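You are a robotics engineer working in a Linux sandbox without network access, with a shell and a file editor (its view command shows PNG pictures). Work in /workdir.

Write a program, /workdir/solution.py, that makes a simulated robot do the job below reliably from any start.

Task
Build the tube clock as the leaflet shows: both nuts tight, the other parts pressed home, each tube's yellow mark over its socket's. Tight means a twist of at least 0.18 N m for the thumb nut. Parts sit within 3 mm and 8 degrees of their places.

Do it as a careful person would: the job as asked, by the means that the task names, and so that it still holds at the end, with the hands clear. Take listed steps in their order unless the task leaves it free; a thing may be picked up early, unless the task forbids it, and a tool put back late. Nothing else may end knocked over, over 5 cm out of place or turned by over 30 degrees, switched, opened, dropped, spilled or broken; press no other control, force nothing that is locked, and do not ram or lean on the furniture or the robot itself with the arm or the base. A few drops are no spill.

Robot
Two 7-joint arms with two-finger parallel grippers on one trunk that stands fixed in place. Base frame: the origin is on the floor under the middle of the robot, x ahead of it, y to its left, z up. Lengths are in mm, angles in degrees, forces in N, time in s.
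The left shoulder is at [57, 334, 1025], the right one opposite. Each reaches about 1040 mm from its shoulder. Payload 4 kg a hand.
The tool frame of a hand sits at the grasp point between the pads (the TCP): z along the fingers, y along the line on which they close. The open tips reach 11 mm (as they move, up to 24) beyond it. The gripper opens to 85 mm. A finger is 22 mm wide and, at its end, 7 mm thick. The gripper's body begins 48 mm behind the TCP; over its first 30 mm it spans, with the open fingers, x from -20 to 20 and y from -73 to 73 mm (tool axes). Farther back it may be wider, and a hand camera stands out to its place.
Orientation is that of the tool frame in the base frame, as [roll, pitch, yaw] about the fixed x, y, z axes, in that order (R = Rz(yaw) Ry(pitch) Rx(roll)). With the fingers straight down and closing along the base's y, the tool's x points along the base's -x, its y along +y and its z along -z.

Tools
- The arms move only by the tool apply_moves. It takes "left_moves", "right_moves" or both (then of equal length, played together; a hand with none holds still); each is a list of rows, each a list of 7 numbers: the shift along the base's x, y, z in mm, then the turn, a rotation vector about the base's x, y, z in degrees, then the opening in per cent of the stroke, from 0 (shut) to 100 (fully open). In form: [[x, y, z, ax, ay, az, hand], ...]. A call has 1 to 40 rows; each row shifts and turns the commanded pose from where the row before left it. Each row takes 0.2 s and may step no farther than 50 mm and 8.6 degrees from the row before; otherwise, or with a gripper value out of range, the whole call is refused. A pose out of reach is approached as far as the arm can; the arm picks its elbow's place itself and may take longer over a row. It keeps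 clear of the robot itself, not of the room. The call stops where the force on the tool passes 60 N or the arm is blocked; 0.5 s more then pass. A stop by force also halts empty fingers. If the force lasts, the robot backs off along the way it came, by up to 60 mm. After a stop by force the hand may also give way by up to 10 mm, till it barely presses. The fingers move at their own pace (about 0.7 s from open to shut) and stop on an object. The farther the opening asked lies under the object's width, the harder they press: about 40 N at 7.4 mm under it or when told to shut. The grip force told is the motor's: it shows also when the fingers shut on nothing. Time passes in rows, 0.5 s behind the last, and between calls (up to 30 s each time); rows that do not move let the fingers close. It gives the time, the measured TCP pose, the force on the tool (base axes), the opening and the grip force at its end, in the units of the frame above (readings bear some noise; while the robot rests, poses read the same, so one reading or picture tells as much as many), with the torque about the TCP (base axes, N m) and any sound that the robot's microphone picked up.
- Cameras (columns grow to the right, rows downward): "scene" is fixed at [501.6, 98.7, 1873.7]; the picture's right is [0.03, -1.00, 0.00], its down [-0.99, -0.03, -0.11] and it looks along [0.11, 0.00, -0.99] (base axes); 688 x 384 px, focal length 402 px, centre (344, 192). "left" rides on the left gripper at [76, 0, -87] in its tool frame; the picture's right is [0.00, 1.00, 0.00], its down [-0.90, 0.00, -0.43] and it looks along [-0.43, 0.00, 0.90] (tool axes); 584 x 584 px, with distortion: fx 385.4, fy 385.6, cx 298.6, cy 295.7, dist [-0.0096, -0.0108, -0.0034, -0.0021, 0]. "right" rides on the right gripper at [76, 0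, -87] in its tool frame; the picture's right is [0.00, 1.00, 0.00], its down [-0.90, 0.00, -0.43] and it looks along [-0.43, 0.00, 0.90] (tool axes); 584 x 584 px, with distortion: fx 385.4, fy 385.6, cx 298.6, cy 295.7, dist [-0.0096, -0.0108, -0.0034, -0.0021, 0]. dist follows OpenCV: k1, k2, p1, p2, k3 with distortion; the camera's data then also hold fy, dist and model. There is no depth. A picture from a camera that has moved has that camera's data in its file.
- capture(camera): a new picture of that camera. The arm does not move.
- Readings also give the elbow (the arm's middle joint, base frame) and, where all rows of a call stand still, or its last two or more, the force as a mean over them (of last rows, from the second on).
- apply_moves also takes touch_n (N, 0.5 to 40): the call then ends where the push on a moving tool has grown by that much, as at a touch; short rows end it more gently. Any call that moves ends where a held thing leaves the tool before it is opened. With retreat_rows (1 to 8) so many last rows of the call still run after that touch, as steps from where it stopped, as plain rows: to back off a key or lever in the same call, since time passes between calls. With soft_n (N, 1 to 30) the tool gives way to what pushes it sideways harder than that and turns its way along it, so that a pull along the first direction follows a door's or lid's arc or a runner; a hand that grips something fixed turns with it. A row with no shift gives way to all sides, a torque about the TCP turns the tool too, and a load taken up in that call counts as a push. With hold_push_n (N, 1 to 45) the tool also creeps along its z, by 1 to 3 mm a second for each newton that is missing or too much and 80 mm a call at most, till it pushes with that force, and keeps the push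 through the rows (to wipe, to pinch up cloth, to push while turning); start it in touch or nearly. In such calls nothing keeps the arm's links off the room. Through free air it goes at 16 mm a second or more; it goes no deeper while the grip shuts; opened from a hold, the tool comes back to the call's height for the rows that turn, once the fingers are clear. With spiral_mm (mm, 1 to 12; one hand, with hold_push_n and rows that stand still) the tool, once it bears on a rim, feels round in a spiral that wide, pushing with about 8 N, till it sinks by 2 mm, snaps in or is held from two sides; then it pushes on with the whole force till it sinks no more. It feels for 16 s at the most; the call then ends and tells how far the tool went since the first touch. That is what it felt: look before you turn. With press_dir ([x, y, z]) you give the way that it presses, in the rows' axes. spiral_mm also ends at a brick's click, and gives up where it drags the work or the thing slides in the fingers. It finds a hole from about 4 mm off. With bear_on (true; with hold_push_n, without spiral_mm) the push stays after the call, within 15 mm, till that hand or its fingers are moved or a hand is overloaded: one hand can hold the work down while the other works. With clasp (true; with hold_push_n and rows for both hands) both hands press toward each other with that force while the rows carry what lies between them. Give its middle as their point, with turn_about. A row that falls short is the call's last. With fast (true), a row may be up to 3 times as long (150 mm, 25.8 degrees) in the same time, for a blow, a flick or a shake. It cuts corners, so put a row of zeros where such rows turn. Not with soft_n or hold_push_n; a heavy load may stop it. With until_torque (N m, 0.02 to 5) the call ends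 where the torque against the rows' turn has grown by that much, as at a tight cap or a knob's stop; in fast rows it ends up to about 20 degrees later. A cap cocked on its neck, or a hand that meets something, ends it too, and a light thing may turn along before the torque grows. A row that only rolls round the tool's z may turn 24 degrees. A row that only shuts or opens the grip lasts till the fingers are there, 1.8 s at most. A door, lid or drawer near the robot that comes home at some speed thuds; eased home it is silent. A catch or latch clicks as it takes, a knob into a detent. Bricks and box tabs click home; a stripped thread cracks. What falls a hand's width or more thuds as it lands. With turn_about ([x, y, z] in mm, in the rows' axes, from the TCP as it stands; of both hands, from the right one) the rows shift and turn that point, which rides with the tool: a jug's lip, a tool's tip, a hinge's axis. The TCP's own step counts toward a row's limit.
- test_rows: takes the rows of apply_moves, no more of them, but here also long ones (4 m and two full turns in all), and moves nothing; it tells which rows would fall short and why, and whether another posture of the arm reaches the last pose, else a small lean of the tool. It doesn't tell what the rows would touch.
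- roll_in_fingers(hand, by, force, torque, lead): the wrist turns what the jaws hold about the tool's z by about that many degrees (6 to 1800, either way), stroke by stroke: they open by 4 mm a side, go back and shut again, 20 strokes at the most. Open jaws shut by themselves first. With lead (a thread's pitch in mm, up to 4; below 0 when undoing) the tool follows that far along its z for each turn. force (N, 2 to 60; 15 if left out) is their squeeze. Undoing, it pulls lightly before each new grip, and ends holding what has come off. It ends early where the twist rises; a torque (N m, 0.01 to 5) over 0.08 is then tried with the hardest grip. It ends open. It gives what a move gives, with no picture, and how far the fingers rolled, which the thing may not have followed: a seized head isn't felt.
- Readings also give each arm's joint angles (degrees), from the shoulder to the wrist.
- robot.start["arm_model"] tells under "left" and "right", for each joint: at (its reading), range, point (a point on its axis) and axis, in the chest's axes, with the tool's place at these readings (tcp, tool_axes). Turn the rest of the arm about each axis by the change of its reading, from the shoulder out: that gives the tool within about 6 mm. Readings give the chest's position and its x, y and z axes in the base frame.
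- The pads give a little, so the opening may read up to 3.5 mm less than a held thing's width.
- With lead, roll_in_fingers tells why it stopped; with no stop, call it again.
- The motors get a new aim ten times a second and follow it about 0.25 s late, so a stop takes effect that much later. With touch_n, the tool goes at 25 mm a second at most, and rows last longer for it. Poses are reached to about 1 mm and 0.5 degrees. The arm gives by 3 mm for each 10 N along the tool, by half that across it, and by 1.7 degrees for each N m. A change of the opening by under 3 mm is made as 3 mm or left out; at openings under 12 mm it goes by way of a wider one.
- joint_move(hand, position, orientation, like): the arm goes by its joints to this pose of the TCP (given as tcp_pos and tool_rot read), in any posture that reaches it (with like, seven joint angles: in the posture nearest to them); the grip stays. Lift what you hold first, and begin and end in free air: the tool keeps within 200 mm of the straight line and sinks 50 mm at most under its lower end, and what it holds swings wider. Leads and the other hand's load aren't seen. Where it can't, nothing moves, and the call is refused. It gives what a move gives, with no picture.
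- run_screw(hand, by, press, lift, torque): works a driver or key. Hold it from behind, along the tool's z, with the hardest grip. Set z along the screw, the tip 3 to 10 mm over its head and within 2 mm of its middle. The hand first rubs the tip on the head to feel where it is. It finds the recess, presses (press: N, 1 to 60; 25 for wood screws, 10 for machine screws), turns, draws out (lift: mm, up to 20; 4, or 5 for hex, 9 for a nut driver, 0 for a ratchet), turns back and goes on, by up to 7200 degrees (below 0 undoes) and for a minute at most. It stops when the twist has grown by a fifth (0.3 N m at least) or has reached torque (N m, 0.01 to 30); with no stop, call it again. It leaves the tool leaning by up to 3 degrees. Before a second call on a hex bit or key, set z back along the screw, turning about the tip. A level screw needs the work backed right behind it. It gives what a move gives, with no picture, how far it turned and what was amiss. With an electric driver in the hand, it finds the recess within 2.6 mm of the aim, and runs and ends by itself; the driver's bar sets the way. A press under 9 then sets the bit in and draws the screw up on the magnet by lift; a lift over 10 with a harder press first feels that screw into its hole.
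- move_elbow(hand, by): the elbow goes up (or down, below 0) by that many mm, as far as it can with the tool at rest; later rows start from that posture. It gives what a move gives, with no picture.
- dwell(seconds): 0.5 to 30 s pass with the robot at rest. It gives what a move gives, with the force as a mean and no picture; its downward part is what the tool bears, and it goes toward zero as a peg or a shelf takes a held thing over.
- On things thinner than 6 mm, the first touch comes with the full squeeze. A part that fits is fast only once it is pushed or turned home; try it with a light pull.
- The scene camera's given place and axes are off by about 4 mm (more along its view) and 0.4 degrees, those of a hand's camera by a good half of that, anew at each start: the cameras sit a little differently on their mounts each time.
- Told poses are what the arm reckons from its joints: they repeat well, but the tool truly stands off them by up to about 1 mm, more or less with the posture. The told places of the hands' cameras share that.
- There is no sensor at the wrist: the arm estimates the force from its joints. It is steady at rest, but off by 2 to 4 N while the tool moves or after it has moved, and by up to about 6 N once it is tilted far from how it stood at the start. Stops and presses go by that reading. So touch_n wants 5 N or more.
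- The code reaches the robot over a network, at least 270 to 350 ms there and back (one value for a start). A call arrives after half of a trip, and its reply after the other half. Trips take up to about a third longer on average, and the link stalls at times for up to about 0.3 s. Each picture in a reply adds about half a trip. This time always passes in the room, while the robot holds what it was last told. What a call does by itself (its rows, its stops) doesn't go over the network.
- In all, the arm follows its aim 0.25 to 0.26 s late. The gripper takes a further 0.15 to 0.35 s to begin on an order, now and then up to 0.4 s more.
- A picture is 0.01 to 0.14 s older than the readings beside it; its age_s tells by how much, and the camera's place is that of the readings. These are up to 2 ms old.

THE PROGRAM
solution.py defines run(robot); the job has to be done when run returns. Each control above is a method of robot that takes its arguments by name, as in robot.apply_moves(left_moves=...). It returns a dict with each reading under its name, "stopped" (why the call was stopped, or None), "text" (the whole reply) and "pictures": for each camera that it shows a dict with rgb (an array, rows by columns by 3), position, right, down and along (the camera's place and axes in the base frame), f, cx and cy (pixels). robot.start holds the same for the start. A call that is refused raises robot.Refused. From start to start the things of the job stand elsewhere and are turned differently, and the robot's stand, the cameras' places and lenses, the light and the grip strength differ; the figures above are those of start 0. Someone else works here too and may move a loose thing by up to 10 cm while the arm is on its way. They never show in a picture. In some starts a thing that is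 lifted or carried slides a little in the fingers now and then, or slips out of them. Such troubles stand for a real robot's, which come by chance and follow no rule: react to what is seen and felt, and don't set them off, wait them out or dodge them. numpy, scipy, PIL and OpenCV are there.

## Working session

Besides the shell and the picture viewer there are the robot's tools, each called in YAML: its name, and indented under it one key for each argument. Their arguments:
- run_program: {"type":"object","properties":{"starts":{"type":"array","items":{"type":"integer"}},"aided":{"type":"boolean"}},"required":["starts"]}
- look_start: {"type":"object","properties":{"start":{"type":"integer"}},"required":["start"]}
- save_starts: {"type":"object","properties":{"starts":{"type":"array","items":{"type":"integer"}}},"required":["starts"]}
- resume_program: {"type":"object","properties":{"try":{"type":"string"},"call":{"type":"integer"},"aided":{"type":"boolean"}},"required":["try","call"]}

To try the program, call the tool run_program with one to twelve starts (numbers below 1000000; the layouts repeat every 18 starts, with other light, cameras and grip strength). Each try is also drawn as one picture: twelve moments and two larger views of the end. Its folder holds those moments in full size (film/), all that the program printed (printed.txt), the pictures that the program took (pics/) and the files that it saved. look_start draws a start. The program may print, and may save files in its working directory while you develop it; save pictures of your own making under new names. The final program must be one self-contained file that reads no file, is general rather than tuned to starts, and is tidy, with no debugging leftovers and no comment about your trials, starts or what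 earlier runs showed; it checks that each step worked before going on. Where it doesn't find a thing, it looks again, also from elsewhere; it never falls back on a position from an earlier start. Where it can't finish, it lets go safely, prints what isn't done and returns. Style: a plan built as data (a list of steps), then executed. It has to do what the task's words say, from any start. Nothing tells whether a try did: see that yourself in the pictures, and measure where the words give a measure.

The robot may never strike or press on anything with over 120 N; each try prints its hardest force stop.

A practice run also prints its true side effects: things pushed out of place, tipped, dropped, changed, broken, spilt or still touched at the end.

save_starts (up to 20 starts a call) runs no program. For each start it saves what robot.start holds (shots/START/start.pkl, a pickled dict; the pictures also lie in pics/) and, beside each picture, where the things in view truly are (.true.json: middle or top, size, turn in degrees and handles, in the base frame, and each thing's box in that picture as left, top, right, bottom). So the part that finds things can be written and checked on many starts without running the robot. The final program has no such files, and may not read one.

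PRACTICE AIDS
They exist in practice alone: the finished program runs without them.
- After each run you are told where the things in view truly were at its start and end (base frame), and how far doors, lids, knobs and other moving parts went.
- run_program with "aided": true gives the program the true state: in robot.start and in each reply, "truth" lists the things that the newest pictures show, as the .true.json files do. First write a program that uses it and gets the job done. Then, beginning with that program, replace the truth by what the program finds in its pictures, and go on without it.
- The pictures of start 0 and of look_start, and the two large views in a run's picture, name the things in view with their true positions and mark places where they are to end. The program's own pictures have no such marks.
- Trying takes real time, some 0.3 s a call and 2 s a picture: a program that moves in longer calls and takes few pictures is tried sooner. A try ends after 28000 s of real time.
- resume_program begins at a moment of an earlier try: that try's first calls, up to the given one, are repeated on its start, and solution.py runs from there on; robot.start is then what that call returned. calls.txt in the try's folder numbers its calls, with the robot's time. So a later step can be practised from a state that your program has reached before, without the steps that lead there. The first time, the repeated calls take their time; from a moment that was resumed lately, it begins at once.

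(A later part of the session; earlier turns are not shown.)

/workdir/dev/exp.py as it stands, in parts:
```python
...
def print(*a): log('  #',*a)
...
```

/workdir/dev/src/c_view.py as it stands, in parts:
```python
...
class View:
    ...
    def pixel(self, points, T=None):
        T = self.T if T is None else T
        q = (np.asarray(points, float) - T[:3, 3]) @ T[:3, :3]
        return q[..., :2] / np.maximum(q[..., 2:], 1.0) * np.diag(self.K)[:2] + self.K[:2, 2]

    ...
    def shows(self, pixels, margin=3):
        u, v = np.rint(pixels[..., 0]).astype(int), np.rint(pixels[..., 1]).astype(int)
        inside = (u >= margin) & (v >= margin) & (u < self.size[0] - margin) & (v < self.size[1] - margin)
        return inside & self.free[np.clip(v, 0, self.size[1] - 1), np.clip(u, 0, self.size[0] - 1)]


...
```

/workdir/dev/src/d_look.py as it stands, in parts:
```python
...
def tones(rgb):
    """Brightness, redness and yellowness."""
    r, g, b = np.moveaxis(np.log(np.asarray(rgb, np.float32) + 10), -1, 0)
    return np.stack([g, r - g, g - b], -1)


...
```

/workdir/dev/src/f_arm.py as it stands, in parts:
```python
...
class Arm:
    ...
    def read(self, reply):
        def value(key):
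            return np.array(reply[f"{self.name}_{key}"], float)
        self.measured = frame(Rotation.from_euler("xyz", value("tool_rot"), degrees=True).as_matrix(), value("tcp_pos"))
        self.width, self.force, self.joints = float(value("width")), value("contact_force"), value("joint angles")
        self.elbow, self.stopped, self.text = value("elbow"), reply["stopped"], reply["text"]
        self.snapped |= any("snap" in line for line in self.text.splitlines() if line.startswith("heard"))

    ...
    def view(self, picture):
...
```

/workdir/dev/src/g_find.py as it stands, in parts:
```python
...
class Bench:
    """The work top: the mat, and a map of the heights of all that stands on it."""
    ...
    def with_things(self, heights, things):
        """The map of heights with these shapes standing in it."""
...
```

```bash
cd /workdir && cat dev/exp.py dev/lib.py dev/show.py dev/brief.sh dev/troubles.sh dev/all.sh dev/t_spin3.py
```

```text
exec(open('/workdir/dev/lib.py').read())
import traceback,builtins,shutil
LOG=open('log.txt','a')
def log(*a): builtins.print(*a,file=LOG,flush=True)
def print(*a): log('  #',*a)
def down(yaw=0,tilt=0): return downward(yaw,tilt)
class Spy:
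    """logs every call"""
    def __init__(s,robot,n=0): s.robot=robot; s.start=robot.start; s.Refused=robot.Refused; s.n=n; s.truth=robot.start.get('truth'); s.last=robot.start; s.mute=False
    def __getattr__(s,name):
        def f(**k):
            s.n+=1
            try: r=getattr(s.robot,name)(**k)
            except s.Refused as e: log(s.n,name,'REFUSED',e); raise
            if name=='capture':
                s.truth=r.get('truth'); h=k['camera']; s.shot=s.n
                pickle.dump({'pic':r['pictures'][h],'hand':h,'truth':s.truth,'w':s.last.get(h+'_width')},open('c%03d.pkl'%s.n,'wb')); return r
            if name=='test_rows': log(s.n,'test',r['text'][:300]); return r
            s.last=r; h=k.get('hand') or ('left' if 'left_moves' in k else 'right')
            o={a:b for a,b in k.items() if not a.endswith('_moves') and a not in('hand','like','orientation','position')}
            log(s.n,name[:5],h[0],*(['%s=%s'%(a,np.round(b,2).tolist()) for a,b in o.items()]),r[h+'_tcp_pos'],'F',r[h+'_contact_force'],*(['M',r[h+'_torque']] if o else []),'w',r[h+'_width'],round(r[h+'_gripper_force']),'J',np.round(r[h+'_joint angles']).astype(int).tolist()[2:],'t',round(r['t']))
            for l in r['text'].split('\n'):
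                if l and not l.startswith(('left_','right_','t:','chest','right joints','left joints')): log('    >',l.replace("; the commanded pose now lies on the row's line, as far along as the tool got",'').replace('the force on the tool changed by as much as was asked','TOUCH')[:260])
            return r
        return f
def save(name,v,items,**k):
    try: cv2.imwrite(name+'.png',overlay(v,items,**k))
    except Exception as e: log('nosave',e)
def wrap(cls,name):
    def deco(g):
        f=getattr(cls,name); setattr(cls,name,lambda self,*a,**k: g(f,self,*a,**k))
    return deco
SPY=[None]
def note(*a):
    with open('notes.pk','ab') as f: pickle.dump((SPY[0].shot,*a),f)
def truth_of(kind,T):
    c=middle(kind,T); ts=[t for t in SPY[0].truth or [] if kind in t['name']]
    if not ts: return ''
    t=min(ts,key=lambda t:np.linalg.norm(t['centre']-c)); return 'err %s tilt %s/%.0f'%((c-t['centre']).round(1),t['tilt'],angle(T[:3,2],UP))
@wrap(Job,'see_grasp')
def _(f,job,arm,view,*a,**k):
    g=arm.grasp; r=f(job,arm,view,*a,**k); T=view.tool@arm.grasp; note('grasp',arm.part.kind,g,arm.grasp,a)
    log('  grasp',SPY[0].shot,gap(g,arm.grasp).round(1),np.round(r,2),truth_of(arm.part.kind,T)); save('o%03dg'%SPY[0].shot,view,[(arm.part.shape,T)],size=380,pad=30); return r
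@wrap(Job,'see_base')
def _(f,job,arm,view,*a,**k):
    g=job.world.base.pose; r=f(job,arm,view,*a,**k); B=job.world.base.pose
    log('  base',SPY[0].shot,gap(g,B)[[0,1,2,5]].round(1),np.round(r,2),B[:3,3].round(1),[t['centre'][:2] for t in SPY[0].truth or [] if 'base' in t['name']]); note('base',B); save('o%03db'%SPY[0].shot,view,[(SHAPES['base'],B)],box=(0,0,584,584),s=1.2); return r
@wrap(World,'locate')
def _(f,w,thing,views,radius):
    g=thing.pose; t=time.time(); T,s=f(w,thing,views,radius); note('locate',thing.kind,g,T,s,radius,len(views))
    log('  locate',SPY[0].shot,thing.kind,radius,gap(g,T).round(1),round(s,2),truth_of(thing.kind,T),'%.0fs'%(time.time()-t)); save('o%03dl'%SPY[0].shot,views[-1],[(thing.shape,T)],size=380,pad=30); return T,s
@wrap(Route,'pick')
def _(f,r,*a,**k):
    t=time.time(); p=f(r,*a,**k); log('  pick',round(p.cost,1),*([p.arm.name,'tilt %.0f'%tilt(p.tool),'w',r.holds.widths[p.hold],'gape',p.gape,'flaw %.1f'%r.holds.flaws[p.hold]] if p.arm else []),'%.0fs'%(time.time()-t)); return p
@wrap(Route,'next_move')
def _(f,r,*a,**k):
    m=f(r,*a,**k); log('  move',m[0]); return m
def dump(job,tag):
    w=job.world
    st=dict(arms=[{k:(v if k!='part' else v and (v.kind,v.pose)) for k,v in a.__dict__.items() if k!='robot'} for a in job.arms],
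            world={k:v for k,v in w.__dict__.items() if k not in('bench','loose','seated','base')},base=w.base.pose,bench=w.bench.__dict__|{'mat':w.bench.mat.points},
            loose=[(t.kind,t.pose,t.sureness) for t in w.loose],seated={s.name:v for s,v in w.seated.items()},n=SPY[0].n,t=SPY[0].last['t'],start=SPY[0].start)
    pickle.dump(st,open('s%03d.pk'%SPY[0].n,'wb')); log('== state',SPY[0].n,tag)
    d='/workdir/states'; os.makedirs(d,exist_ok=True); shutil.copy('s%03d.pk'%SPY[0].n,d+'/%s.pk'%key(SPY[0].last))
def key(r): return '%.1f_%.0f_%.0f'%(r['t'],r['left_tcp_pos'][0]*10,r['right_tcp_pos'][0]*10)
def restore(st,robot):
    job=Job.__new__(Job); job.robot=robot; job.arms=[]; w=job.world=World(); w.__dict__.update(st['world'])
    for d in st['arms']:
        a=Arm.__new__(Arm); a.snapped=False; a.__dict__.update(d); a.robot=robot; a.part=a.part and Thing(*a.part); job.arms.append(a)
    w.bench=Bench.__new__(Bench); w.bench.__dict__.update(st['bench']); w.bench.mat=Solid(st['bench']['mat'],'mat')
    w.loose=[Thing(*t) for t in st['loose']]; w.seated={s:st['seated'][s.name] for s in PLAN if s.name in st['seated']}; w.base=Thing('base',st.get('base',w.base)); w.rebuild()
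    return job
def begin(robot):
    if robot.start['t']==0:
        SPY[0]=Spy(robot); pickle.dump(robot.start,open('start.pkl','wb')); job=Job(SPY[0]); job.survey(); return job
    me=np.array(key(robot.start).split('_'),float); f=min(glob.glob('/workdir/states/*.pk'),key=lambda f:(np.abs(np.array(os.path.basename(f)[:-3].split('_'),float)-me)@(1,.3,.3),-os.path.getmtime(f))); log('resume',f,me)
    st=pickle.load(open(f,'rb')); SPY[0]=Spy(robot,st['n']); return restore(st,SPY[0])

def drive(robot,plan=None):
    t0=time.time(); job=begin(robot); done='?'
    try:
        for step in plan or PLAN:
            if step in job.world.seated: continue
            dump(job,step.name); done=step.name; job.carry_out(step)
        done='ALL'
        for arm in job.arms: job.park(arm)
    except Exception as e: log(traceback.format_exc()); done+=' FAILED '+repr(e)[:150]
    log('== end',done,'real %.0f'%(time.time()-t0)); builtins.print(done,'real %.0f'%(time.time()-t0))
import glob,pickle,sys,os,json,time
for _f in sorted(glob.glob('/workdir/dev/src/*.py')): exec(compile(open(_f).read(),_f,'exec'))
np.set_printoptions(suppress=True,precision=2,linewidth=170)
SHAPES['base']=BASE; LOOKS['base']=Looks(BASE)
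def loadviews(R):
    cams=pickle.load(open(R+'/cams.pk','rb')); V={}
    for n,T in cams.items():
        v=View(pickle.load(open(f'{R}/{n}.pkl','rb'))['pic'],T)
        v.free[340:,:180]=0; v.free[340:,410:]=0; v.free[530:]=0
        V[n]=v
    return V
def ortho(v,T,xr,yr,z,s=5,grid=10):
    X,Y=np.meshgrid(np.arange(xr[0],xr[1],1/s),np.arange(yr[1],yr[0],-1/s))
    im=cv2.remap(v.rgb,v.pixel(put(T,np.dstack([X,Y,X*0+z]))).astype(np.float32),None,cv2.INTER_CUBIC)[:,:,::-1].copy()
    im=(255*(im/255.)**0.7).astype(np.uint8)
    for x in range(int(np.ceil(xr[0]/grid))*grid,xr[1],grid):
        for y in range(int(np.ceil(yr[0]/grid))*grid,yr[1],grid):
            cv2.drawMarker(im,(int((x-xr[0])*s),int((yr[1]-y)*s)),(255,0,255),0,5)
        cv2.putText(im,str(x),(int((x-xr[0])*s)-8,12),0,0.4,(0,255,255))
    for y in range(int(np.ceil(yr[0]/grid))*grid,yr[1],grid): cv2.putText(im,str(y),(0,int((yr[1]-y)*s)+4),0,0.4,(0,255,255))
    return im
def overlay(v,items,s=3,pad=12,box=None,gamma=0.7,sp=0.8,size=None):
    P=[]
    for sh,T in items:
        p,_=sh.outline(put(inv(T),v.eye),sp); P.append(v.pixel(put(T,p)))
    P=np.vstack(P)
    if box is None:
        lo=np.clip(P.min(0)-pad,0,560).astype(int); hi=np.clip(P.max(0)+pad,24,584).astype(int)
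        if size: 
            c=(lo+hi)//2; h=max(hi-lo)//2; lo=c-h; hi=c+h; s=size/(2*h)
    else: lo,hi=np.array(box[:2]),np.array(box[2:])
    M=np.array([[s,0,-lo[0]*s],[0,s,-lo[1]*s]],float)
    im=cv2.warpAffine(v.rgb,M,tuple(np.rint((hi-lo)*s).astype(int)),flags=cv2.INTER_CUBIC)[:,:,::-1]
    im=(255*(im/255.)**gamma).astype(np.uint8)
    for q in (P-lo)*s: 
        x,y=int(round(q[0])),int(round(q[1]))
        if 0<=x<im.shape[1] and 0<=y<im.shape[0]: im[y,x]=(255,0,255)
    return im[::-1,::-1].copy()
def tile(ims,cols,name='/workdir/pics/a.png'):
    H=max(i.shape[0] for i in ims);W=max(i.shape[1] for i in ims);n=(len(ims)+cols-1)//cols
    M=np.zeros((n*H,min(cols,len(ims))*W,3),np.uint8)
    for k,i in enumerate(ims): M[k//cols*H:k//cols*H+i.shape[0],k%cols*W:k%cols*W+i.shape[1]]=i
    cv2.imwrite(name,M)
from scipy.spatial import cKDTree
def anchor(sh,pts):
    """each outline point as a mix of two corners"""
    a,b=sh.edges[:,0],sh.edges[:,1]; d=b-a; L=(d*d).sum(1)
    t=np.clip(np.einsum('nek,ek->ne',pts[:,None]-a,d)/L,0,1)
    e=np.linalg.norm(a+t[...,None]*d-pts[:,None],axis=2).argmin(1)
    # corner indices within the owning solid
    own=np.concatenate([[k]*len(s.edges) for k,s in enumerate(sh.solids)]).astype(int); off=np.r_[0,np.cumsum([len(s.points) for s in sh.solids])]
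    ia=np.array([off[own[k]]+np.linalg.norm(sh.solids[own[k]].points-a[k],axis=1).argmin() for k in e],int)
    ib=np.array([off[own[k]]+np.linalg.norm(sh.solids[own[k]].points-b[k],axis=1).argmin() for k in e],int)
    return ia,ib,t[np.arange(len(pts)),e][:,None]
def paramfit(build,par,free,obs,poses,pose_sig,view_sig=(.3,.3,.3,.05,.05,.05),reaches=(6,4,3,2,2,2),sp=1.5,verbose=True):
    """obs: list of (view, pose index). poses: list of 4x4. pose_sig: 6 sigmas (step prior)"""
    par=dict(par); poses=list(poses); nf=len(free); dv=np.zeros((len(obs),6)); T0=[v.T.copy() for v,_ in obs]; P0=list(poses)
    for reach in reaches:
        sh=build(par); D=[(build({**par,k:par[k]+0.01}).corners-sh.corners)/0.01 for k in free]
        N=nf+6*len(poses)+6*len(obs); H=np.zeros((N,N)); g=np.zeros(N); rs=[]
        for n,(v,pi) in enumerate(obs):
            T=poses[pi]; p,al=sh.outline(put(inv(T),v.eye),sp)
            W,uv,nr,w=edge_matches(v,put(T,p),al@T[:3,:3].T,reach)
            if len(W)<5: continue
            ia,ib,t=anchor(sh,put(inv(T),W)); u0=v.pixel(W)
            G=np.stack([((v.pixel(W+0.01*e)-u0)*nr).sum(1)/0.01 for e in np.eye(3)],1)
            r=((uv-u0)*nr).sum(1); w=w/(1+(r/(0.25*reach))**2)**2/0.5**2/4; rs.append(r[w>0.1])
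            J=np.zeros((len(W),N))
            for k,d in enumerate(D): J[:,k]=(G*((d[ia]*(1-t)+d[ib]*t)@T[:3,:3].T)).sum(1)
            o=nf+6*pi; J[:,o:o+3]=G; J[:,o+3:o+6]=np.radians(np.cross(W-T[:3,3],G))
            o=nf+6*len(poses)+6*n; J[:,o:o+3]=-G; J[:,o+3:o+6]=-np.radians(np.cross(W-v.eye,G))
            H+=J.T@(J*w[:,None]); g+=J.T@(w*r)
        sig=np.r_[np.full(nf,2.),np.tile(pose_sig,len(poses)),np.tile(view_sig,len(obs))]
        x0=np.r_[np.zeros(nf),np.concatenate([gap(a,b) for a,b in zip(P0,poses)]),dv.ravel()]
        C=np.linalg.inv(H+np.diag(sig**-2.)); x=C@(g-x0/sig**2)
        for k,name in enumerate(free): par[name]+=x[k]
        poses=[nudged(T,x[nf+6*i:nf+6*i+6]) for i,T in enumerate(poses)]
        dv+=x[nf+6*len(poses):].reshape(-1,6)
        for (v,_),T,d in zip(obs,T0,dv): v.T=nudged(T,d)
    if verbose:
        print('med',np.median(np.abs(np.concatenate(rs))).round(3),' '.join('%s=%.2f(%.2f)'%(k,par[k],np.sqrt(C[i,i])) for i,k in enumerate(free)))
        for a,b in zip(P0,poses): print('  pose moved',gap(a,b))
    return par,poses
def loadrun(R):
    V={}
    for pre in 'LR':
        fs=sorted(glob.glob(f'{R}/{pre}[0-9]*.pkl')); pics=[pickle.load(open(f,'rb'))['pic'] for f in fs]
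        if not fs: continue
        X,met=find_mount(pics,85.1); print(pre,gap(MOUNT,X),round(met,2))
        for f,p in zip(fs,pics):
            v=View(p); v.T=v.told@inv(MOUNT)@X; v.free[340:,:190]=0; v.free[340:,410:]=0; v.free[530:]=0; V[f[-7:-4]]=v
    return V
class Stub:
    def __init__(s,start): s.start=start
def survey_run(n):
    R=glob.glob(f'/workdir/runs/0[01][019]_start{n}')[0]
    rb=Stub(pickle.load(open(R+'/start.pkl','rb'))); arms={h:Arm(rb,h) for h in ('left','right')}
    P=[pickle.load(open(f,'rb')) for f in sorted(glob.glob(R+'/c*.pkl'))]
    S,C=[],[]
    for h,a in arms.items():
        ps=[p for p in P if p['hand']==h]; k=8 if h=='left' else 6
        f=f'{R}/mount_{h}.npy'
        if not os.path.exists(f): np.save(f,find_mount([p['pic'] for p in ps[:k]],85.1)[0])
        a.mount=np.load(f)
        for i,p in enumerate(ps): (S if i<k else C).append((a,p))
    return arms,S,C,pickle.load(open(R+'/truth.pk','rb'))
def crop(v,c,half=22,size=220,gamma=.7,items=()):
    uv=v.pixel(np.array(c,float)); h=half*v.K[0,0]/np.linalg.norm(np.array(c)-v.eye); s=size/(2*h); lo=uv-h
    im=cv2.warpAffine(v.rgb,np.array([[s,0,-lo[0]*s],[0,s,-lo[1]*s]]),(size,size),flags=cv2.INTER_CUBIC)[:,:,::-1]
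    im=(255*(im/255.)**gamma).astype(np.uint8)
    for sh,T in items:
        p,_=sh.outline(put(inv(T),v.eye),1.0)
        for q in np.rint((v.pixel(put(T,p))-lo)*s).astype(int):
            if 0<=q[0]<size and 0<=q[1]<size: im[q[1],q[0]]=(255,0,255)
    return im
def load_world(n):
    d,base,cl,loose=pickle.load(open(f'/tmp/world{n}.pk','rb')); w=World(); w.bench=Bench.__new__(Bench); w.bench.__dict__.update(d); w.bench.mat=Solid(d['mat'],'mat')
    w.base,w.clutter,w.loose=Thing('base',base),cl,[Thing(*t) for t in loose]; return w
def run_views(R,ns=None,state=None):
    """views of a run, with the mounts of its state file"""
    R=glob.glob('/workdir/runs/'+R+('' if R[-1]=='/' else '*'))[0]; st=pickle.load(open(state or sorted(glob.glob(R+'/s[0-9]*.pk'))[0],'rb')); arms={}
    for d in st['arms']:
        a=Arm.__new__(Arm); a.__dict__.update(d); arms[a.name]=a
    V={}
    for n in ns or [int(f[-7:-4]) for f in sorted(glob.glob(R+'/c[0-9]*.pkl'))]:
        p=pickle.load(open(R+'/c%03d.pkl'%n,'rb')); a=arms[p['hand']]; a.width=p['w']; V[n]=a.view(p['pic']); V[n].truth=p['truth']; V[n].hand=p['hand']; V[n].width=p['w']
    return V
def notes(R):
    out=[]; R=glob.glob('/workdir/runs/'+R)[0]
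    with open(R+'/notes.pk','rb') as f:
        while True:
            try: out.append(pickle.load(f))
            except EOFError: return out
def label(im,t): cv2.putText(im,str(t),(3,13),0,0.45,(0,255,255)); return im
import sys,glob,cv2,numpy as np,pickle,os
# show.py RUN cols size names...   (names: 031l, 040g, c045 ...)
R=glob.glob('/workdir/runs/'+sys.argv[1]+'*')[0]; cols=int(sys.argv[2]); S=int(sys.argv[3]); ims=[]
for n in sys.argv[4:]:
    for f in sorted(glob.glob(f'{R}/{n}.pkl' if n[0]=='c' else f'{R}/o{n}.png')):
        im=pickle.load(open(f,'rb'))['pic']['rgb'][:,:,::-1] if n[0]=='c' else cv2.imread(f)[::-1,::-1]
        im=cv2.resize(im,(S,S),interpolation=cv2.INTER_AREA if im.shape[0]>S else cv2.INTER_CUBIC); cv2.putText(im,os.path.basename(f)[:-4],(3,14),0,0.5,(0,255,255)); ims.append(im)
M=np.zeros((-(-len(ims)//cols)*S,min(cols,len(ims))*S,3),np.uint8)
for k,i in enumerate(ims): M[k//cols*S:k//cols*S+S,k%cols*S:k%cols*S+S]=i
cv2.imwrite('/workdir/pics/a.png',M)
# brief.sh RUN [from-pattern] [to-pattern]: log without plain moves
awk -v a="${2:-== state}" -v b="${3:-ZZZZ}" '$0~a{on=1} on&&$0~b{exit} on' runs/$1*/log.txt | grep -v -E '^[0-9]+ apply [lr] \[' | cut -c1-${W:-190}
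# troubles.sh RUN: troubles per try
for d in $(ls -d runs/$1_start* | sort -V); do echo "-- $d grip $(grep -oE ' w [0-9.]+ [0-9]{2} ' $d/log.txt | awk '{print $3}' | sort | uniq -c | sort -rn | head -1 | awk '{print $2}')"; awk '/^[0-9]+ /{n=$1} /^  # [a-z ]+( [0-9])?: /{sub(/^  # /,""); if($0==last){c++} else {if(last)printf "%s%s\n",(c?" x" c+1:""),""; printf "  %s %s",n,substr($0,1,90); c=0}; last=$0} END{if(last)print (c?" x" c+1:"")}' $d/log.txt; done
export OMP_NUM_THREADS=1; (python $1 18 19 20 21 22 23 24 25 26 > /tmp/o1 &  python $1 27 28 29 30 31 32 33 34 35 > /tmp/o2; wait); cat /tmp/o1 /tmp/o2
exec(open('/workdir/dev/lib.py').read())
TUBE=SHAPES['tube']; BARE=Shape([s for s in TUBE.solids[1:] if s.colour!='yellow'])
def mark_scores(T,views,spins):
    face=lattice(np.arange(-2.8,2.9,0.4),(-10.55,-10.2),np.arange(10.7,16.4,0.4)); total=np.zeros(len(spins))
    for view in views:
        eye=put(inv(T),view.eye); scale=(np.linalg.norm(eye)/view.K[0,0])**2
        for k,spin in enumerate(spins):
            p=put(turn('z',spin),face); ray=unit(eye-p)[:,:2]; flat=unit(ray)
            # hidden behind the collar?
            along=(p[:,:2]*flat).sum(1); off=np.abs(p[:,0]*flat[:,1]-p[:,1]*flat[:,0])
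            seen=(along>0)|(off>10.1)
            uv=np.unique(np.rint(view.pixel(put(T,p[seen]))).astype(int),axis=0); uv=uv[view.shows(uv)]
            total[k]+=EVIDENCE[NAMES.index('yellow')][view.colours[uv[:,1],uv[:,0]]].sum()*scale
    return total
if __name__=='__main__':
  rows=[]
  for r in (0,1,2,5,9,11,12,16):
    R='017_start%d'%r; N=[x for x in notes(R) if x[1]=='grasp' and x[2]=='tube']; last=-99; keep=[]
    for x in N:
        if x[0]-last>12: keep.append(x); last=x[0]
        elif len(keep) and x[0]-last in(2,3) and 0: keep.append(x)
    V=run_views(R+'/',[x[0] for x in N]); cnt=0; lastg=None
    for x in N:
        v=V[x[0]]; T=v.tool@x[4]; c=middle('tube',T); ts=[t for t in v.truth if 'tube' in t['name']]
        if not ts or T[2,2]<0.99: continue
        t=min(ts,key=lambda t:np.linalg.norm(t['centre']-c))
        if np.linalg.norm(t['centre']-c)>6 or t['tilt']>5: continue
        if lastg and x[0]-lastg<25 and cnt>=2: continue
        cnt=cnt+1 if lastg and x[0]-lastg<25 else 1; lastg=x[0]
        sight=axes_zy(c-v.eye,v.tool[:3,1])
        T,_=fit_edges(BARE,T,[v],firmness([2,.5,.3,.5,.5,.3],sight),(4,3,2,2),0.7)
        spins=np.arange(-180,180,2.); s=mark_scores(T,[v],spins); k=s.argmax(); T1=T@turn('z',spins[k])
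        spin=np.outer(*[np.r_[0,0,0,T[:3,2]]]*2)
        T2,met=fit_edges(TUBE,T1,[v],np.linalg.inv(np.linalg.inv(firmness([2,.5,.3,.5,.5,.3],sight))+16*spin),(3,2,2,2),0.5)
        e=lambda T:(heading(T)-t['yaw']+180)%360-180
        eye=put(inv(T@turn('z',-e(T))),v.eye)-(0,0,13.5)
        print(r,x[0],'az %4.0f el %2.0f'%(np.degrees(np.arctan2(eye[0],-eye[1])),angle(eye,UP)),'s %5.1f e1 %4.0f e2 %5.1f'%(s[k],e(T1),e(T2)),end=' | ' if len(rows)%2==0 else '\n'); rows.append(1)
```

```bash
cd /workdir && cp -r dev/src dev/src_old2 && bash dev/troubles.sh 017; for s in 4 7 11 12; do tail -n 2 runs/017_start$s/log.txt | cut -c1-200; done; free -m
```

```text
-- runs/017_start0 grip 40
  399 tube 5: something is in the way of the fingers at the tube x6
-- runs/017_start1 grip 33
  298 tube 2: the tube doesn't go in x4
  426 tube 2: the right arm was stopped on its way: None
  475 tube 2: the tube doesn't go in
-- runs/017_start2 grip 42
  279 tube 1: the tube doesn't go in x5
  396 tube 1: the right arm was stopped on its way: stopped in row 3 (right hand): the held thin
-- runs/017_start4 grip 
  33 driver module: the driver isn't where it was x6
-- runs/017_start5 grip 26
  337 tube 2: the left arm was stopped on its way: None x2
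  402 tube 2: the tube doesn't go in x4
-- runs/017_start6 grip 
-- runs/017_start7 grip 25
  75 power module: the power lies where the fingers can't get at it x6
-- runs/017_start9 grip 39
  383 tube 3: the tube doesn't go in x3
  452 tube 4: the tube isn't where it was
  541 tube 4: the tube doesn't go in x5
-- runs/017_start11 grip 28
  234 tube 1: the tube isn't where it was x4
  294 tube 2: the tube isn't where it was x6
-- runs/017_start12 grip 44
  182 knob 1: the knob isn't where it was
-- runs/017_start16 grip 23
  362 tube 2: the tube doesn't go in x3
  450 tube 2: the base isn't where it was
  497 tube 2: the right arm can't get there
  551 tube 4: the tube isn't where it was
  600 tube 4: the tube doesn't go in x5
-- runs/017_start17 grip 

== end driver module FAILED Trouble("the driver module couldn't be fitted") real 590

== end power module FAILED Trouble("the power module couldn't be fitted") real 652

== end tube 2 FAILED Trouble("the tube 2 couldn't be fitted") real 2340
484 apply r [419.7, -479.2, 1059.6] F [-0.9, 2.0, 1.5] w 25.2 0 J [67, 93, -17, 80, 42] t 1419
== end ALL real 2704
               total        used        free      shared  buff/cache   available
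Mem:            3984         352        3184          13         678        3631
Swap:              0           0           0
```

```bash
cd /workdir && bash dev/brief.sh 017_start4 '== state' 'ZZZ' | head -30; python dev/show.py 017_start4/ 3 400 c034 c042 c050 034l 042l 050l
```

```text
== state 30 driver module
  pick 0.0 left tilt 0 w 24 gape 16.0 flaw 0.0 0s
  locate 32 driver 8 [-0.1 -1.1 -1.7 -0.3  0.1  0.1] 1.03 err [ 0.5 -0.4 -0.3] tilt 0/0 0s
  pick 0.0 left tilt 0 w 24 gape 16.0 flaw 0.0 0s
  locate 34 driver 8 [-0.1  0.1  0.5  0.  -0.  -0.1] 0.3 err [ 0.4 -0.3  0.2] tilt 0/0 0s
  # driver module: the driver isn't where it was
  locate 39 driver 135 [-0.5  1.3  0.   0.   0.2 -0.2] 1.09 err [-0.   1.   0.3] tilt 0/0 0s
  pick 0.0 left tilt 0 w 24 gape 16.0 flaw 0.0 0s
  locate 42 driver 8 [-3.8  0.6 -0.6 -0.  -0.2 -6.4] 0.02 err [-3.8  1.7 -0.3] tilt 0/0 0s
  # driver module: the driver isn't where it was
  locate 47 driver 135 [ 3.8 -0.5  0.5  0.   0.2  6.8] 1.01 err [-0.   1.2  0.1] tilt 0/0 0s
  pick 0.0 left tilt 0 w 24 gape 16.0 flaw 0.0 0s
  locate 50 driver 8 [-2.9  1.5  0.   3.1 -7.5 -8. ] 0.08 err [-4.   2.3  0.1] tilt 0/8 0s
  # driver module: the driver isn't where it was
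  locate 55 driver 135 [ 2.7 -1.7 -0.1 -3.1  7.5  7.6] 1.1 err [-0.3  1.   0. ] tilt 0/0 1s
  pick 0.0 left tilt 0 w 24 gape 16.0 flaw 0.0 0s
  locate 58 driver 8 [  -0.3   -4.8   11.7  109.1   26.4 -118.6] 0.21 err [-7.5 -7.   4.6] tilt 0/86 0s
  # driver module: the driver isn't where it was
  locate 63 driver 135 [   0.6    4.7  -11.8 -109.1  -26.7  118.8] 1.1 err [-0.1  0.9 -0. ] tilt 0/0 0s
  pick 0.0 left tilt 0 w 24 gape 16.0 flaw 0.0 0s
  locate 66 driver 8 [  1.8  -3.3  11.3 101.9  51.2 -99. ] 0.24 err [-3.4 -8.   3. ] tilt 0/94 0s
  # driver module: the driver isn't where it was
  locate 71 driver 135 [  -1.8    3.2  -11.3 -102.   -51.    98.9] 1.11 err [-0.1  0.8 -0.1] tilt 0/0 1s
  pick 0.0 left tilt 0 w 24 gape 16.0 flaw 0.0 0s
  locate 74 driver 8 [   1.3   -2.9    9.1  109.    49.9 -102.9] 0.26 err [-4.5 -7.   0.5] tilt 0/96 0s
  # driver module: the driver isn't where it was
  locate 79 driver 135 [  -1.     3.1   -9.  -109.   -49.8  102.9] 1.1 err [0.2 1.  0. ] tilt 0/0 0s
Traceback (most recent call last):
  File "<string>", line 84, in drive
  File "/workdir/dev/src/j_job.py", line 362, in carry_outTraceback (most recent call last):
  File "/workdir/dev/show.py", line 10, in <module>
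    cv2.imwrite('/workdir/pics/a.png',M)
    ~~~~~~~~~~~^^^^^^^^^^^^^^^^^^^^^^^^^
cv2.error: OpenCV(4.12.0) /io/opencv/modules/imgcodecs/src/loadsave.cpp:1146: error: (-215:Assertion failed) !_img.empty() in function 'imwrite'
```

View /workdir/pics/a.png

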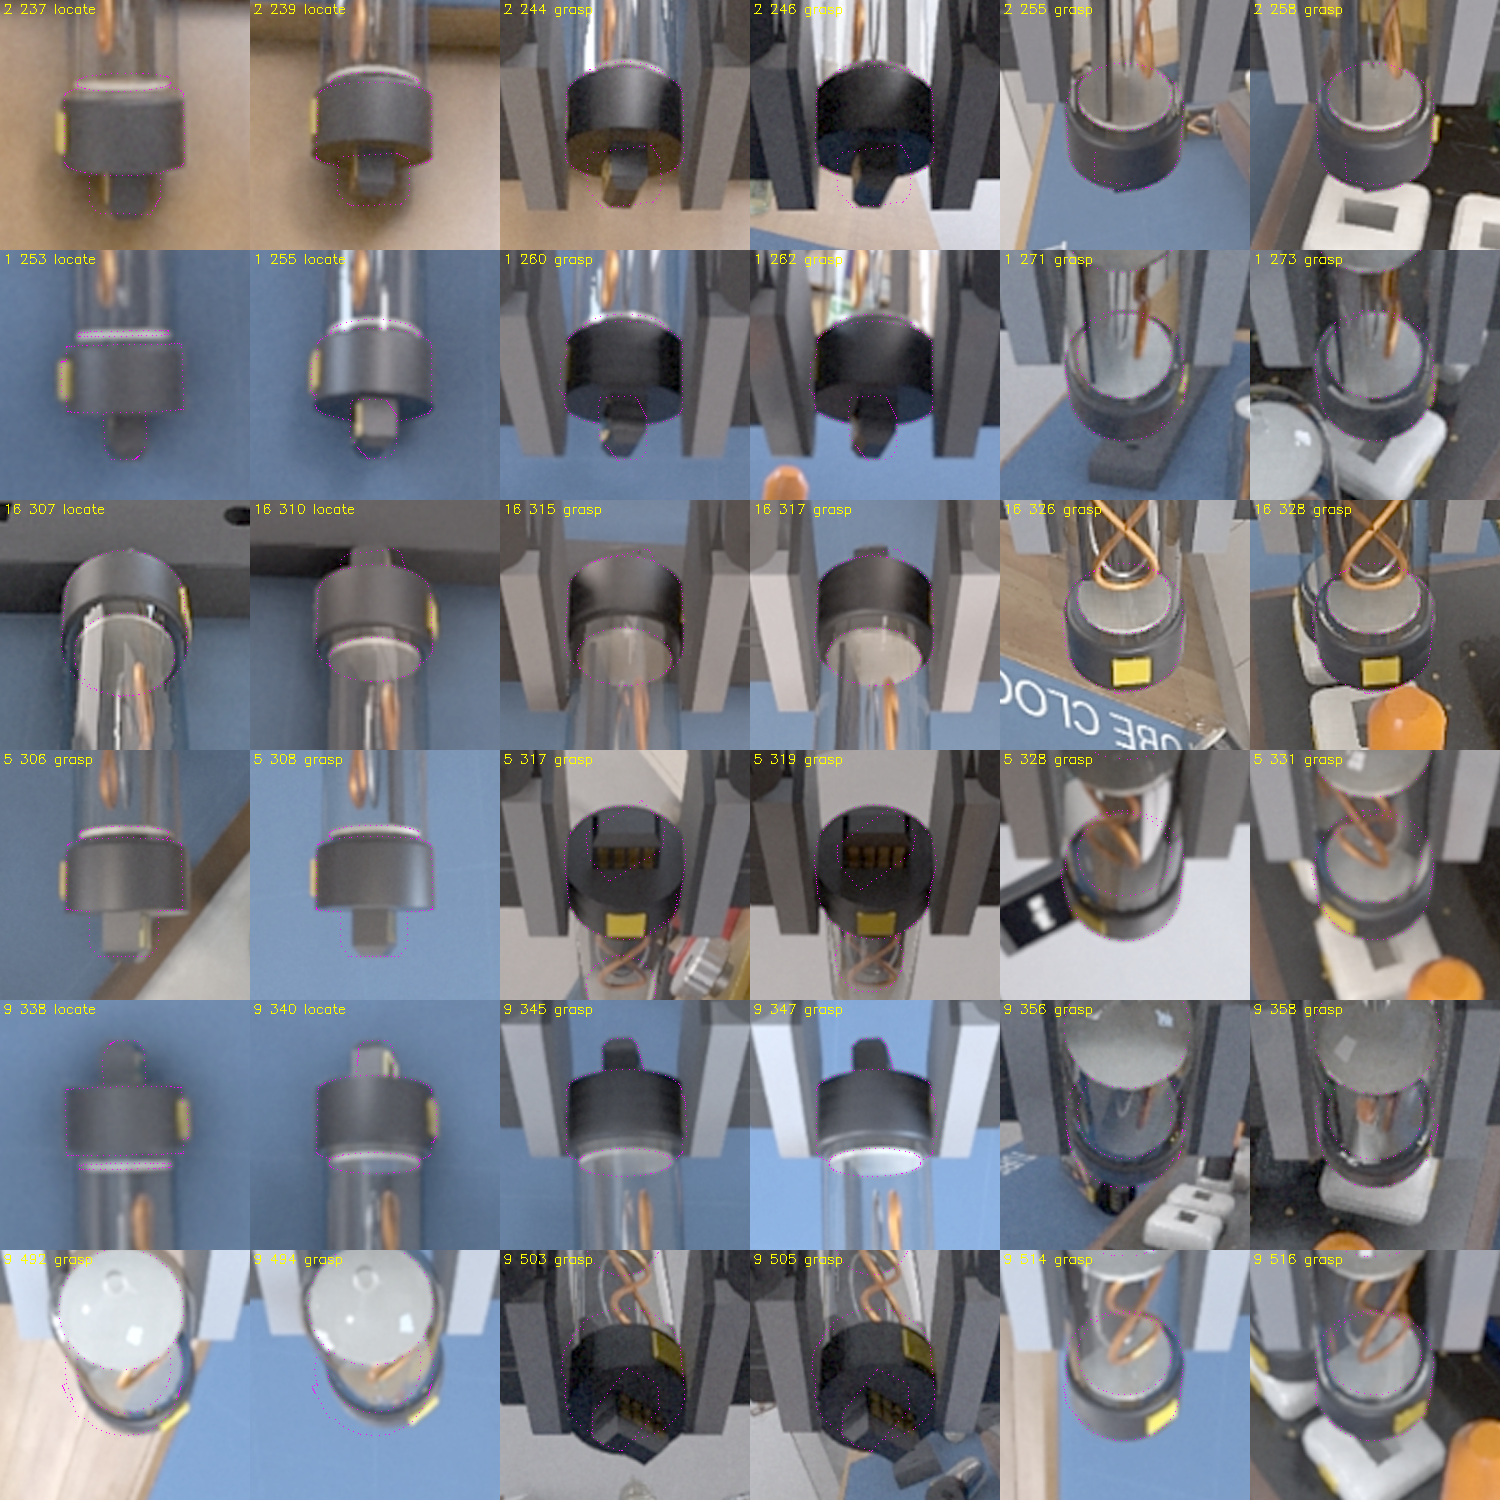

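```bash
cd /workdir && sed -i "s#R=glob.glob('/workdir/runs/'+sys.argv\[1\]+'\*')\[0\]#R=(glob.glob('/workdir/runs/'+sys.argv[1]) or glob.glob('/workdir/runs/'+sys.argv[1]+'*'))[0]#" dev/show.py && python dev/show.py 017_start4 3 400 c032 c034 c042 032l 034l 042l
```

```text
(no output)
```

View /workdir/pics/a.png

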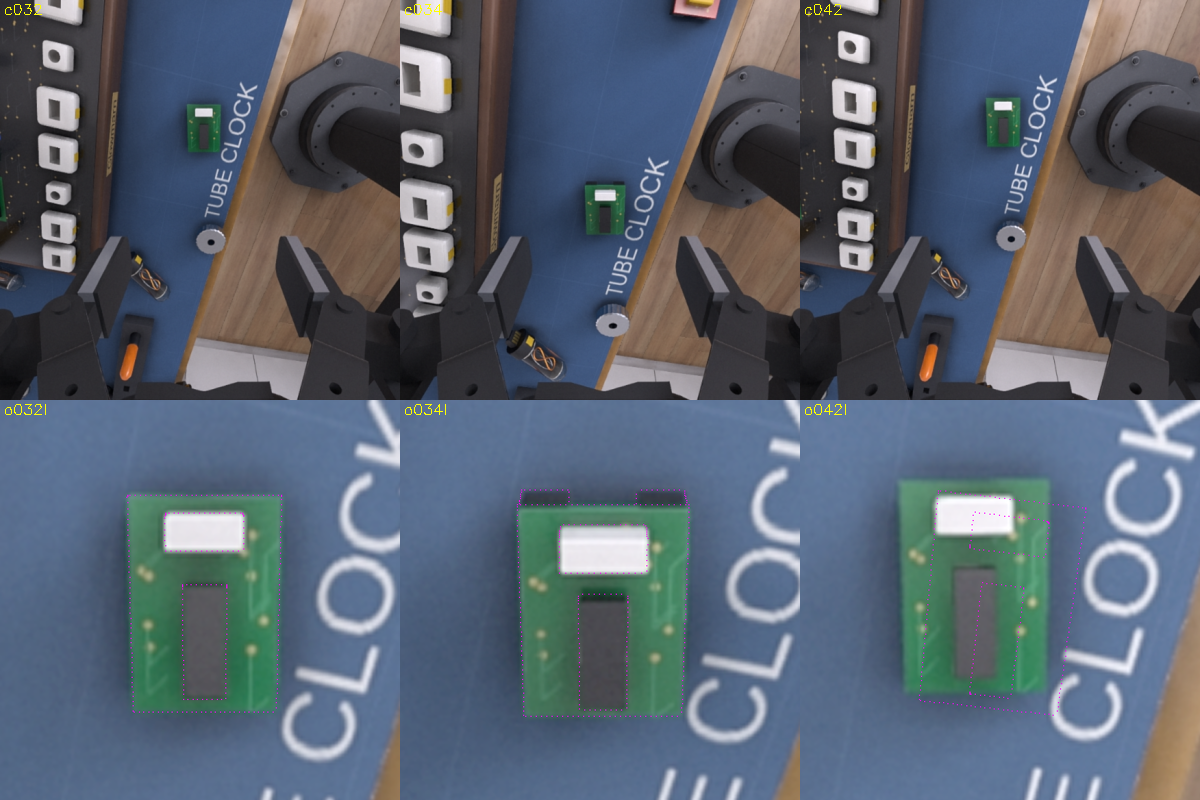

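```bash
cd /workdir && cat > dev/x.py <<'E'
exec(open('/workdir/dev/lib.py').read())
for r in (4,11,12,9,16,7,0):
    R='/workdir/runs/017_start%d'%r
    st=pickle.load(open(sorted(glob.glob(R+'/s[0-9]*.pk'))[0],'rb')); arms={}
    for d in st['arms']:
        a=Arm.__new__(Arm); a.__dict__.update(d); arms[a.name]=a
    out={'left':[],'right':[]}
    for f in sorted(glob.glob(R+'/c[0-9]*.pkl'))[:110]:
        p=pickle.load(open(f,'rb')); a=arms[p['hand']]; a.width=p['w']; v=a.view(p['pic']); out[a.name].append((int(f[-7:-4]),a.gain.copy()))
    for h,o in out.items():
        g=np.array([x[1] for x in o]); med=np.median(g,0); print(r,h,len(o),'med',med,'odd:',' '.join('%d%s'%(n,(x/med).round(2)) for n,x in o if np.abs(np.log(x/med)-np.log(x/med).mean()).max()>0.05 or abs(np.log(x/med).mean())>0.3)[:600])
E
python dev/x.py
```

```text
4 left 15 med [1.24 1.23 1.19] odd: 34[1.54 1.51 1.17] 42[2.1  1.86 1.21] 50[2.54 1.98 1.25] 58[2.34 1.82 1.16] 66[2.85 2.2  1.39] 74[2.4  1.86 1.18]
4 right 18 med [1.32 1.21 1.18] odd: 
11 left 63 med [0.94 0.94 0.93] odd: 24[1.05 1.06 1.16] 26[1.08 1.1  1.2 ] 34[0.84 0.78 0.78] 39[0.81 0.75 0.75] 81[0.91 0.84 0.81] 120[0.7  0.65 0.64] 125[0.69 0.64 0.63] 138[1.04 1.06 1.16] 140[0.73 0.68 0.68] 142[0.68 0.64 0.64] 147[0.71 0.67 0.67] 149[1.35 1.32 1.37] 151[1.39 1.35 1.39] 209[0.96 0.97 1.05] 214[0.98 1.01 1.12] 275[0.68 0.64 0.66]
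11 right 47 med [1.06 1.14 1.2 ] odd: 3[0.86 0.76 0.75] 5[0.8  0.69 0.67] 11[0.72 0.63 0.61] 13[0.74 0.65 0.64] 51[0.75 0.65 0.63] 53[0.76 0.66 0.64] 58[0.76 0.66 0.63] 62[1.11 1.03 1.02] 69[0.73 0.64 0.67] 71[0.73 0.63 0.61] 76[0.8  0.69 0.66] 78[1.59 1.54 1.18] 99[0.75 0.65 0.64] 101[0.81 0.73 0.7 ] 106[0.83 0.75 0.73] 108[1.48 1.36 1.33] 110[1.44 1.32 1.29] 115[1.31 1.22 1.2 ] 161[0.83 0.7  0.65] 163[0.82 0.69 0.62] 168[0.78 0.68 0.61] 179[0.77 0.66 0.61] 181[0.78 0.67 0.61] 186[0.75 0.64 0.59] 188[0.9  0.84 0.83] 235[1.64 1.64 1.64] 243[1.47 1.82 2.32] 251[1.41 1.82 2.36] 259[1.52 1.93 2.47] 278[1.03 1.36 1.73] 284[0.89 1.25 1
12 left 60 med [1.19 1.19 1.22] odd: 69[1.49 1.47 1.45] 138[0.72 0.66 0.61] 140[0.82 0.73 0.67] 145[0.76 0.69 0.63] 181[0.75 0.69 0.64] 183[0.87 0.8  0.73] 219[0.75 0.69 0.65] 221[0.77 0.71 0.66] 226[0.69 0.64 0.6 ] 259[1.07 1.14 1.17] 264[1.16 1.47 1.75] 312[0.75 0.67 0.63] 318[0.68 0.63 0.61]
12 right 50 med [1.32 1.26 1.21] odd: 9[1.08 1.13 1.19] 11[0.74 0.71 0.73] 60[1.63 1.61 1.66] 95[1.66 1.7  1.74] 101[1.4  1.43 1.48] 103[1.31 1.35 1.4 ] 108[1.64 1.63 1.66] 128[1.36 1.42 1.47] 130[1.37 1.43 1.49] 162[1.38 1.37 1.4 ] 167[1.43 1.44 1.47] 186[0.7  0.66 0.64] 188[0.77 0.74 0.71] 194[0.76 0.72 0.7 ] 240[0.84 0.79 0.75] 245[0.84 0.79 0.75] 249[1.41 1.46 1.52]
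9 left 65 med [0.99 0.94 0.92] odd: 74[0.93 0.89 0.84] 126[0.78 0.74 0.7 ] 128[0.78 0.74 0.7 ] 133[0.97 0.91 0.85] 171[0.77 0.73 0.71] 209[1.09 1.44 1.8 ] 214[1.06 1.39 1.73] 319[0.82 0.78 0.74] 325[0.81 0.77 0.73]
9 right 45 med [1.41 1.33 1.3 ] odd: 116[1.36 1.39 1.45]
16 left 59 med [0.83 0.88 0.91] odd: 
16 right 51 med [0.86 0.85 0.85] odd: 
7 left 16 med [0.89 0.87 0.86] odd: 
7 right 13 med [1.11 1.   0.92] odd: 67[1.38 1.4  1.43] 69[1.4  1.43 1.49]
0 left 69 med [1.17 1.15 1.14] odd: 152[0.73 0.7  0.67] 210[0.67 0.65 0.63] 212[0.75 0.71 0.7 ] 217[0.64 0.62 0.61] 285[0.71 0.69 0.67] 339[0.76 0.74 0.71]
0 right 41 med [1.1  1.08 1.06] odd: 
```

```bash
cd /workdir && cat > dev/x.py <<'E'
exec(open('/workdir/dev/lib.py').read())
for r in (4,11,12,9,16,7,0,1,2,5):
    R='/workdir/runs/017_start%d'%r
    st=pickle.load(open(sorted(glob.glob(R+'/s[0-9]*.pk'))[0],'rb')); arms={}
    for d in st['arms']:
        a=Arm.__new__(Arm); a.__dict__.update(d); arms[a.name]=a
    b=Bench.__new__(Bench); b.__dict__.update(st['bench']); cl=st['world']['clutter']
    things=[(SHAPES[k],T) for k,T,s in st['loose']]+[(BASE,st['base'])]
    H=np.maximum(b.with_things(b.ground,things),cl); bare=ndimage.binary_erosion(np.abs(H-MAT_Z)<1,iterations=8); wood=ndimage.binary_erosion((np.abs(H-750)<1)&b.on_table,iterations=8)
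    out={'left':[],'right':[]}
    for f in sorted(glob.glob(R+'/c[0-9]*.pkl'))[:110]:
        p=pickle.load(open(f,'rb')); a=arms[p['hand']]; a.width=p['w']; v=a.view(p['pic']); row=[]
        for m,z,known in ((bare,MAT_Z,MAT),(wood,750,WOOD)):
            uv=v.pixel(np.c_[b.grid[m],np.full(m.sum(),z)]); ok=v.shows(uv); uv=np.rint(uv[ok]).astype(int)
            row+=list(tones(np.median(v.smooth[uv[:,1],uv[:,0]],0))-tones(known)) if ok.sum()>800 and v.T[2,2]<-0.5 else [np.nan]*3
        out[a.name].append(row)
    for h,o in out.items():
        o=np.array(o); print(r,h,len(o),'med',np.nanmedian(o,0),'5%',np.nanpercentile(o,5,0)-np.nanmedian(o,0),'95%',np.nanpercentile(o,95,0)-np.nanmedian(o,0))
E
python dev/x.py
```

```text
4 left 15 med [-0.06 -0.01 -0.04 -0.12  0.    0.01] 5% [-0.1  -0.   -0.   -0.13 -0.02 -0.1 ] 95% [0.05 0.01 0.01 0.07 0.01 0.01]
4 right 18 med [-0.15 -0.08 -0.03 -0.13 -0.09 -0.04] 5% [-0.08 -0.01 -0.02 -0.06 -0.01 -0.01] 95% [0.08 0.01 0.   0.15 0.02 0.02]
11 left 63 med [ 0.14 -0.01 -0.    0.05 -0.01  0.08] 5% [-0.11 -0.07 -0.03 -0.2  -0.04 -0.1 ] 95% [0.35 0.03 0.04 0.26 0.03 0.04]
11 right 47 med [ 0.11 -0.02 -0.01  0.15 -0.03  0.05] 5% [-0.22 -0.06 -0.06 -0.51 -0.05 -0.08] 95% [0.23 0.06 0.11 0.17 0.09 0.05]
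12 left 60 med [-0.05 -0.01 -0.   -0.13  0.01  0.05] 5% [-0.12 -0.06 -0.05 -0.15 -0.04 -0.08] 95% [0.18 0.04 0.1  0.11 0.02 0.03]
12 right 50 med [-0.04 -0.07 -0.06 -0.16 -0.04 -0.01] 5% [-0.3  -0.03 -0.02 -0.4  -0.07 -0.04] 95% [0.15 0.07 0.08 0.22 0.04 0.06]
9 left 65 med [ 0.14 -0.07 -0.05  0.05 -0.05  0.  ] 5% [-0.13 -0.04 -0.03 -0.07 -0.02 -0.05] 95% [0.18 0.03 0.04 0.17 0.01 0.03]
9 right 45 med [-0.16 -0.07 -0.05 -0.24 -0.05 -0.01] 5% [-0.22 -0.02 -0.02 -0.24 -0.04 -0.11] 95% [0.16 0.15 0.34 0.17 0.02 0.03]
16 left 59 med [0.14 0.05 0.05 0.17 0.03 0.05] 5% [-0.1  -0.03 -0.01 -0.32 -0.09 -0.22] 95% [0.17 0.01 0.02 0.12 0.02 0.09]
16 right 51 med [ 0.16 -0.01  0.02  0.2  -0.04 -0.03] 5% [-0.14 -0.01 -0.01 -0.15 -0.03 -0.1 ] 95% [0.11 0.03 0.07 0.14 0.01 0.07]
7 left 16 med [ 0.15 -0.01 -0.02  0.17 -0.03 -0.04] 5% [-0.11 -0.03 -0.03 -0.08 -0.02 -0.04] 95% [0.09 0.03 0.02 0.08 0.02 0.08]
7 right 13 med [ 0.03 -0.11 -0.08  0.05 -0.11 -0.06] 5% [-0.2  -0.02 -0.02 -0.06 -0.07 -0.2 ] 95% [0.09 0.12 0.11 0.08 0.02 0.05]
0 left 69 med [-0.04 -0.02 -0.02 -0.11 -0.01  0.01] 5% [-0.1  -0.03 -0.04 -0.07 -0.03 -0.06] 95% [0.22 0.02 0.04 0.17 0.01 0.04]
0 right 41 med [ 0.01 -0.03 -0.03 -0.12 -0.02 -0.03] 5% [-0.16 -0.02 -0.03 -0.1  -0.05 -0.05] 95% [0.14 0.03 0.04 0.3  0.02 0.04]
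1 left 37 med [-0.02 -0.02 -0.03 -0.08 -0.    0.01] 5% [-0.11 -0.03 -0.02 -0.1  -0.02 -0.08] 95% [0.31 0.02 0.05 0.08 0.01 0.02]
1 right 73 med [-0.03 -0.06 -0.06 -0.15 -0.03 -0.03] 5% [-0.26 -0.07 -0.06 -0.22 -0.07 -0.04] 95% [0.13 0.03 0.03 0.25 0.01 0.04]
2 left 52 med [ 0.12  0.   -0.    0.01  0.01  0.07] 5% [-0.13 -0.02 -0.01 -0.13 -0.04 -0.06] 95% [0.13 0.03 0.02 0.27 0.01 0.03]
2 right 58 med [ 0.12  0.01  0.03  0.13 -0.03  0.17] 5% [-0.08 -0.03 -0.04 -0.23 -0.04 -0.15] 95% [0.12 0.01 0.02 0.1  0.06 0.17]
5 left 54 med [-0.09  0.03  0.04 -0.15  0.02  0.04] 5% [-0.11 -0.06 -0.06 -0.07 -0.03 -0.05] 95% [0.11 0.04 0.04 0.18 0.01 0.06]
5 right 56 med [-0.13  0.01  0.01 -0.25  0.02  0.03] 5% [-0.19 -0.05 -0.03 -0.26 -0.05 -0.14] 95% [0.1  0.07 0.06 0.23 0.02 0.05]
```

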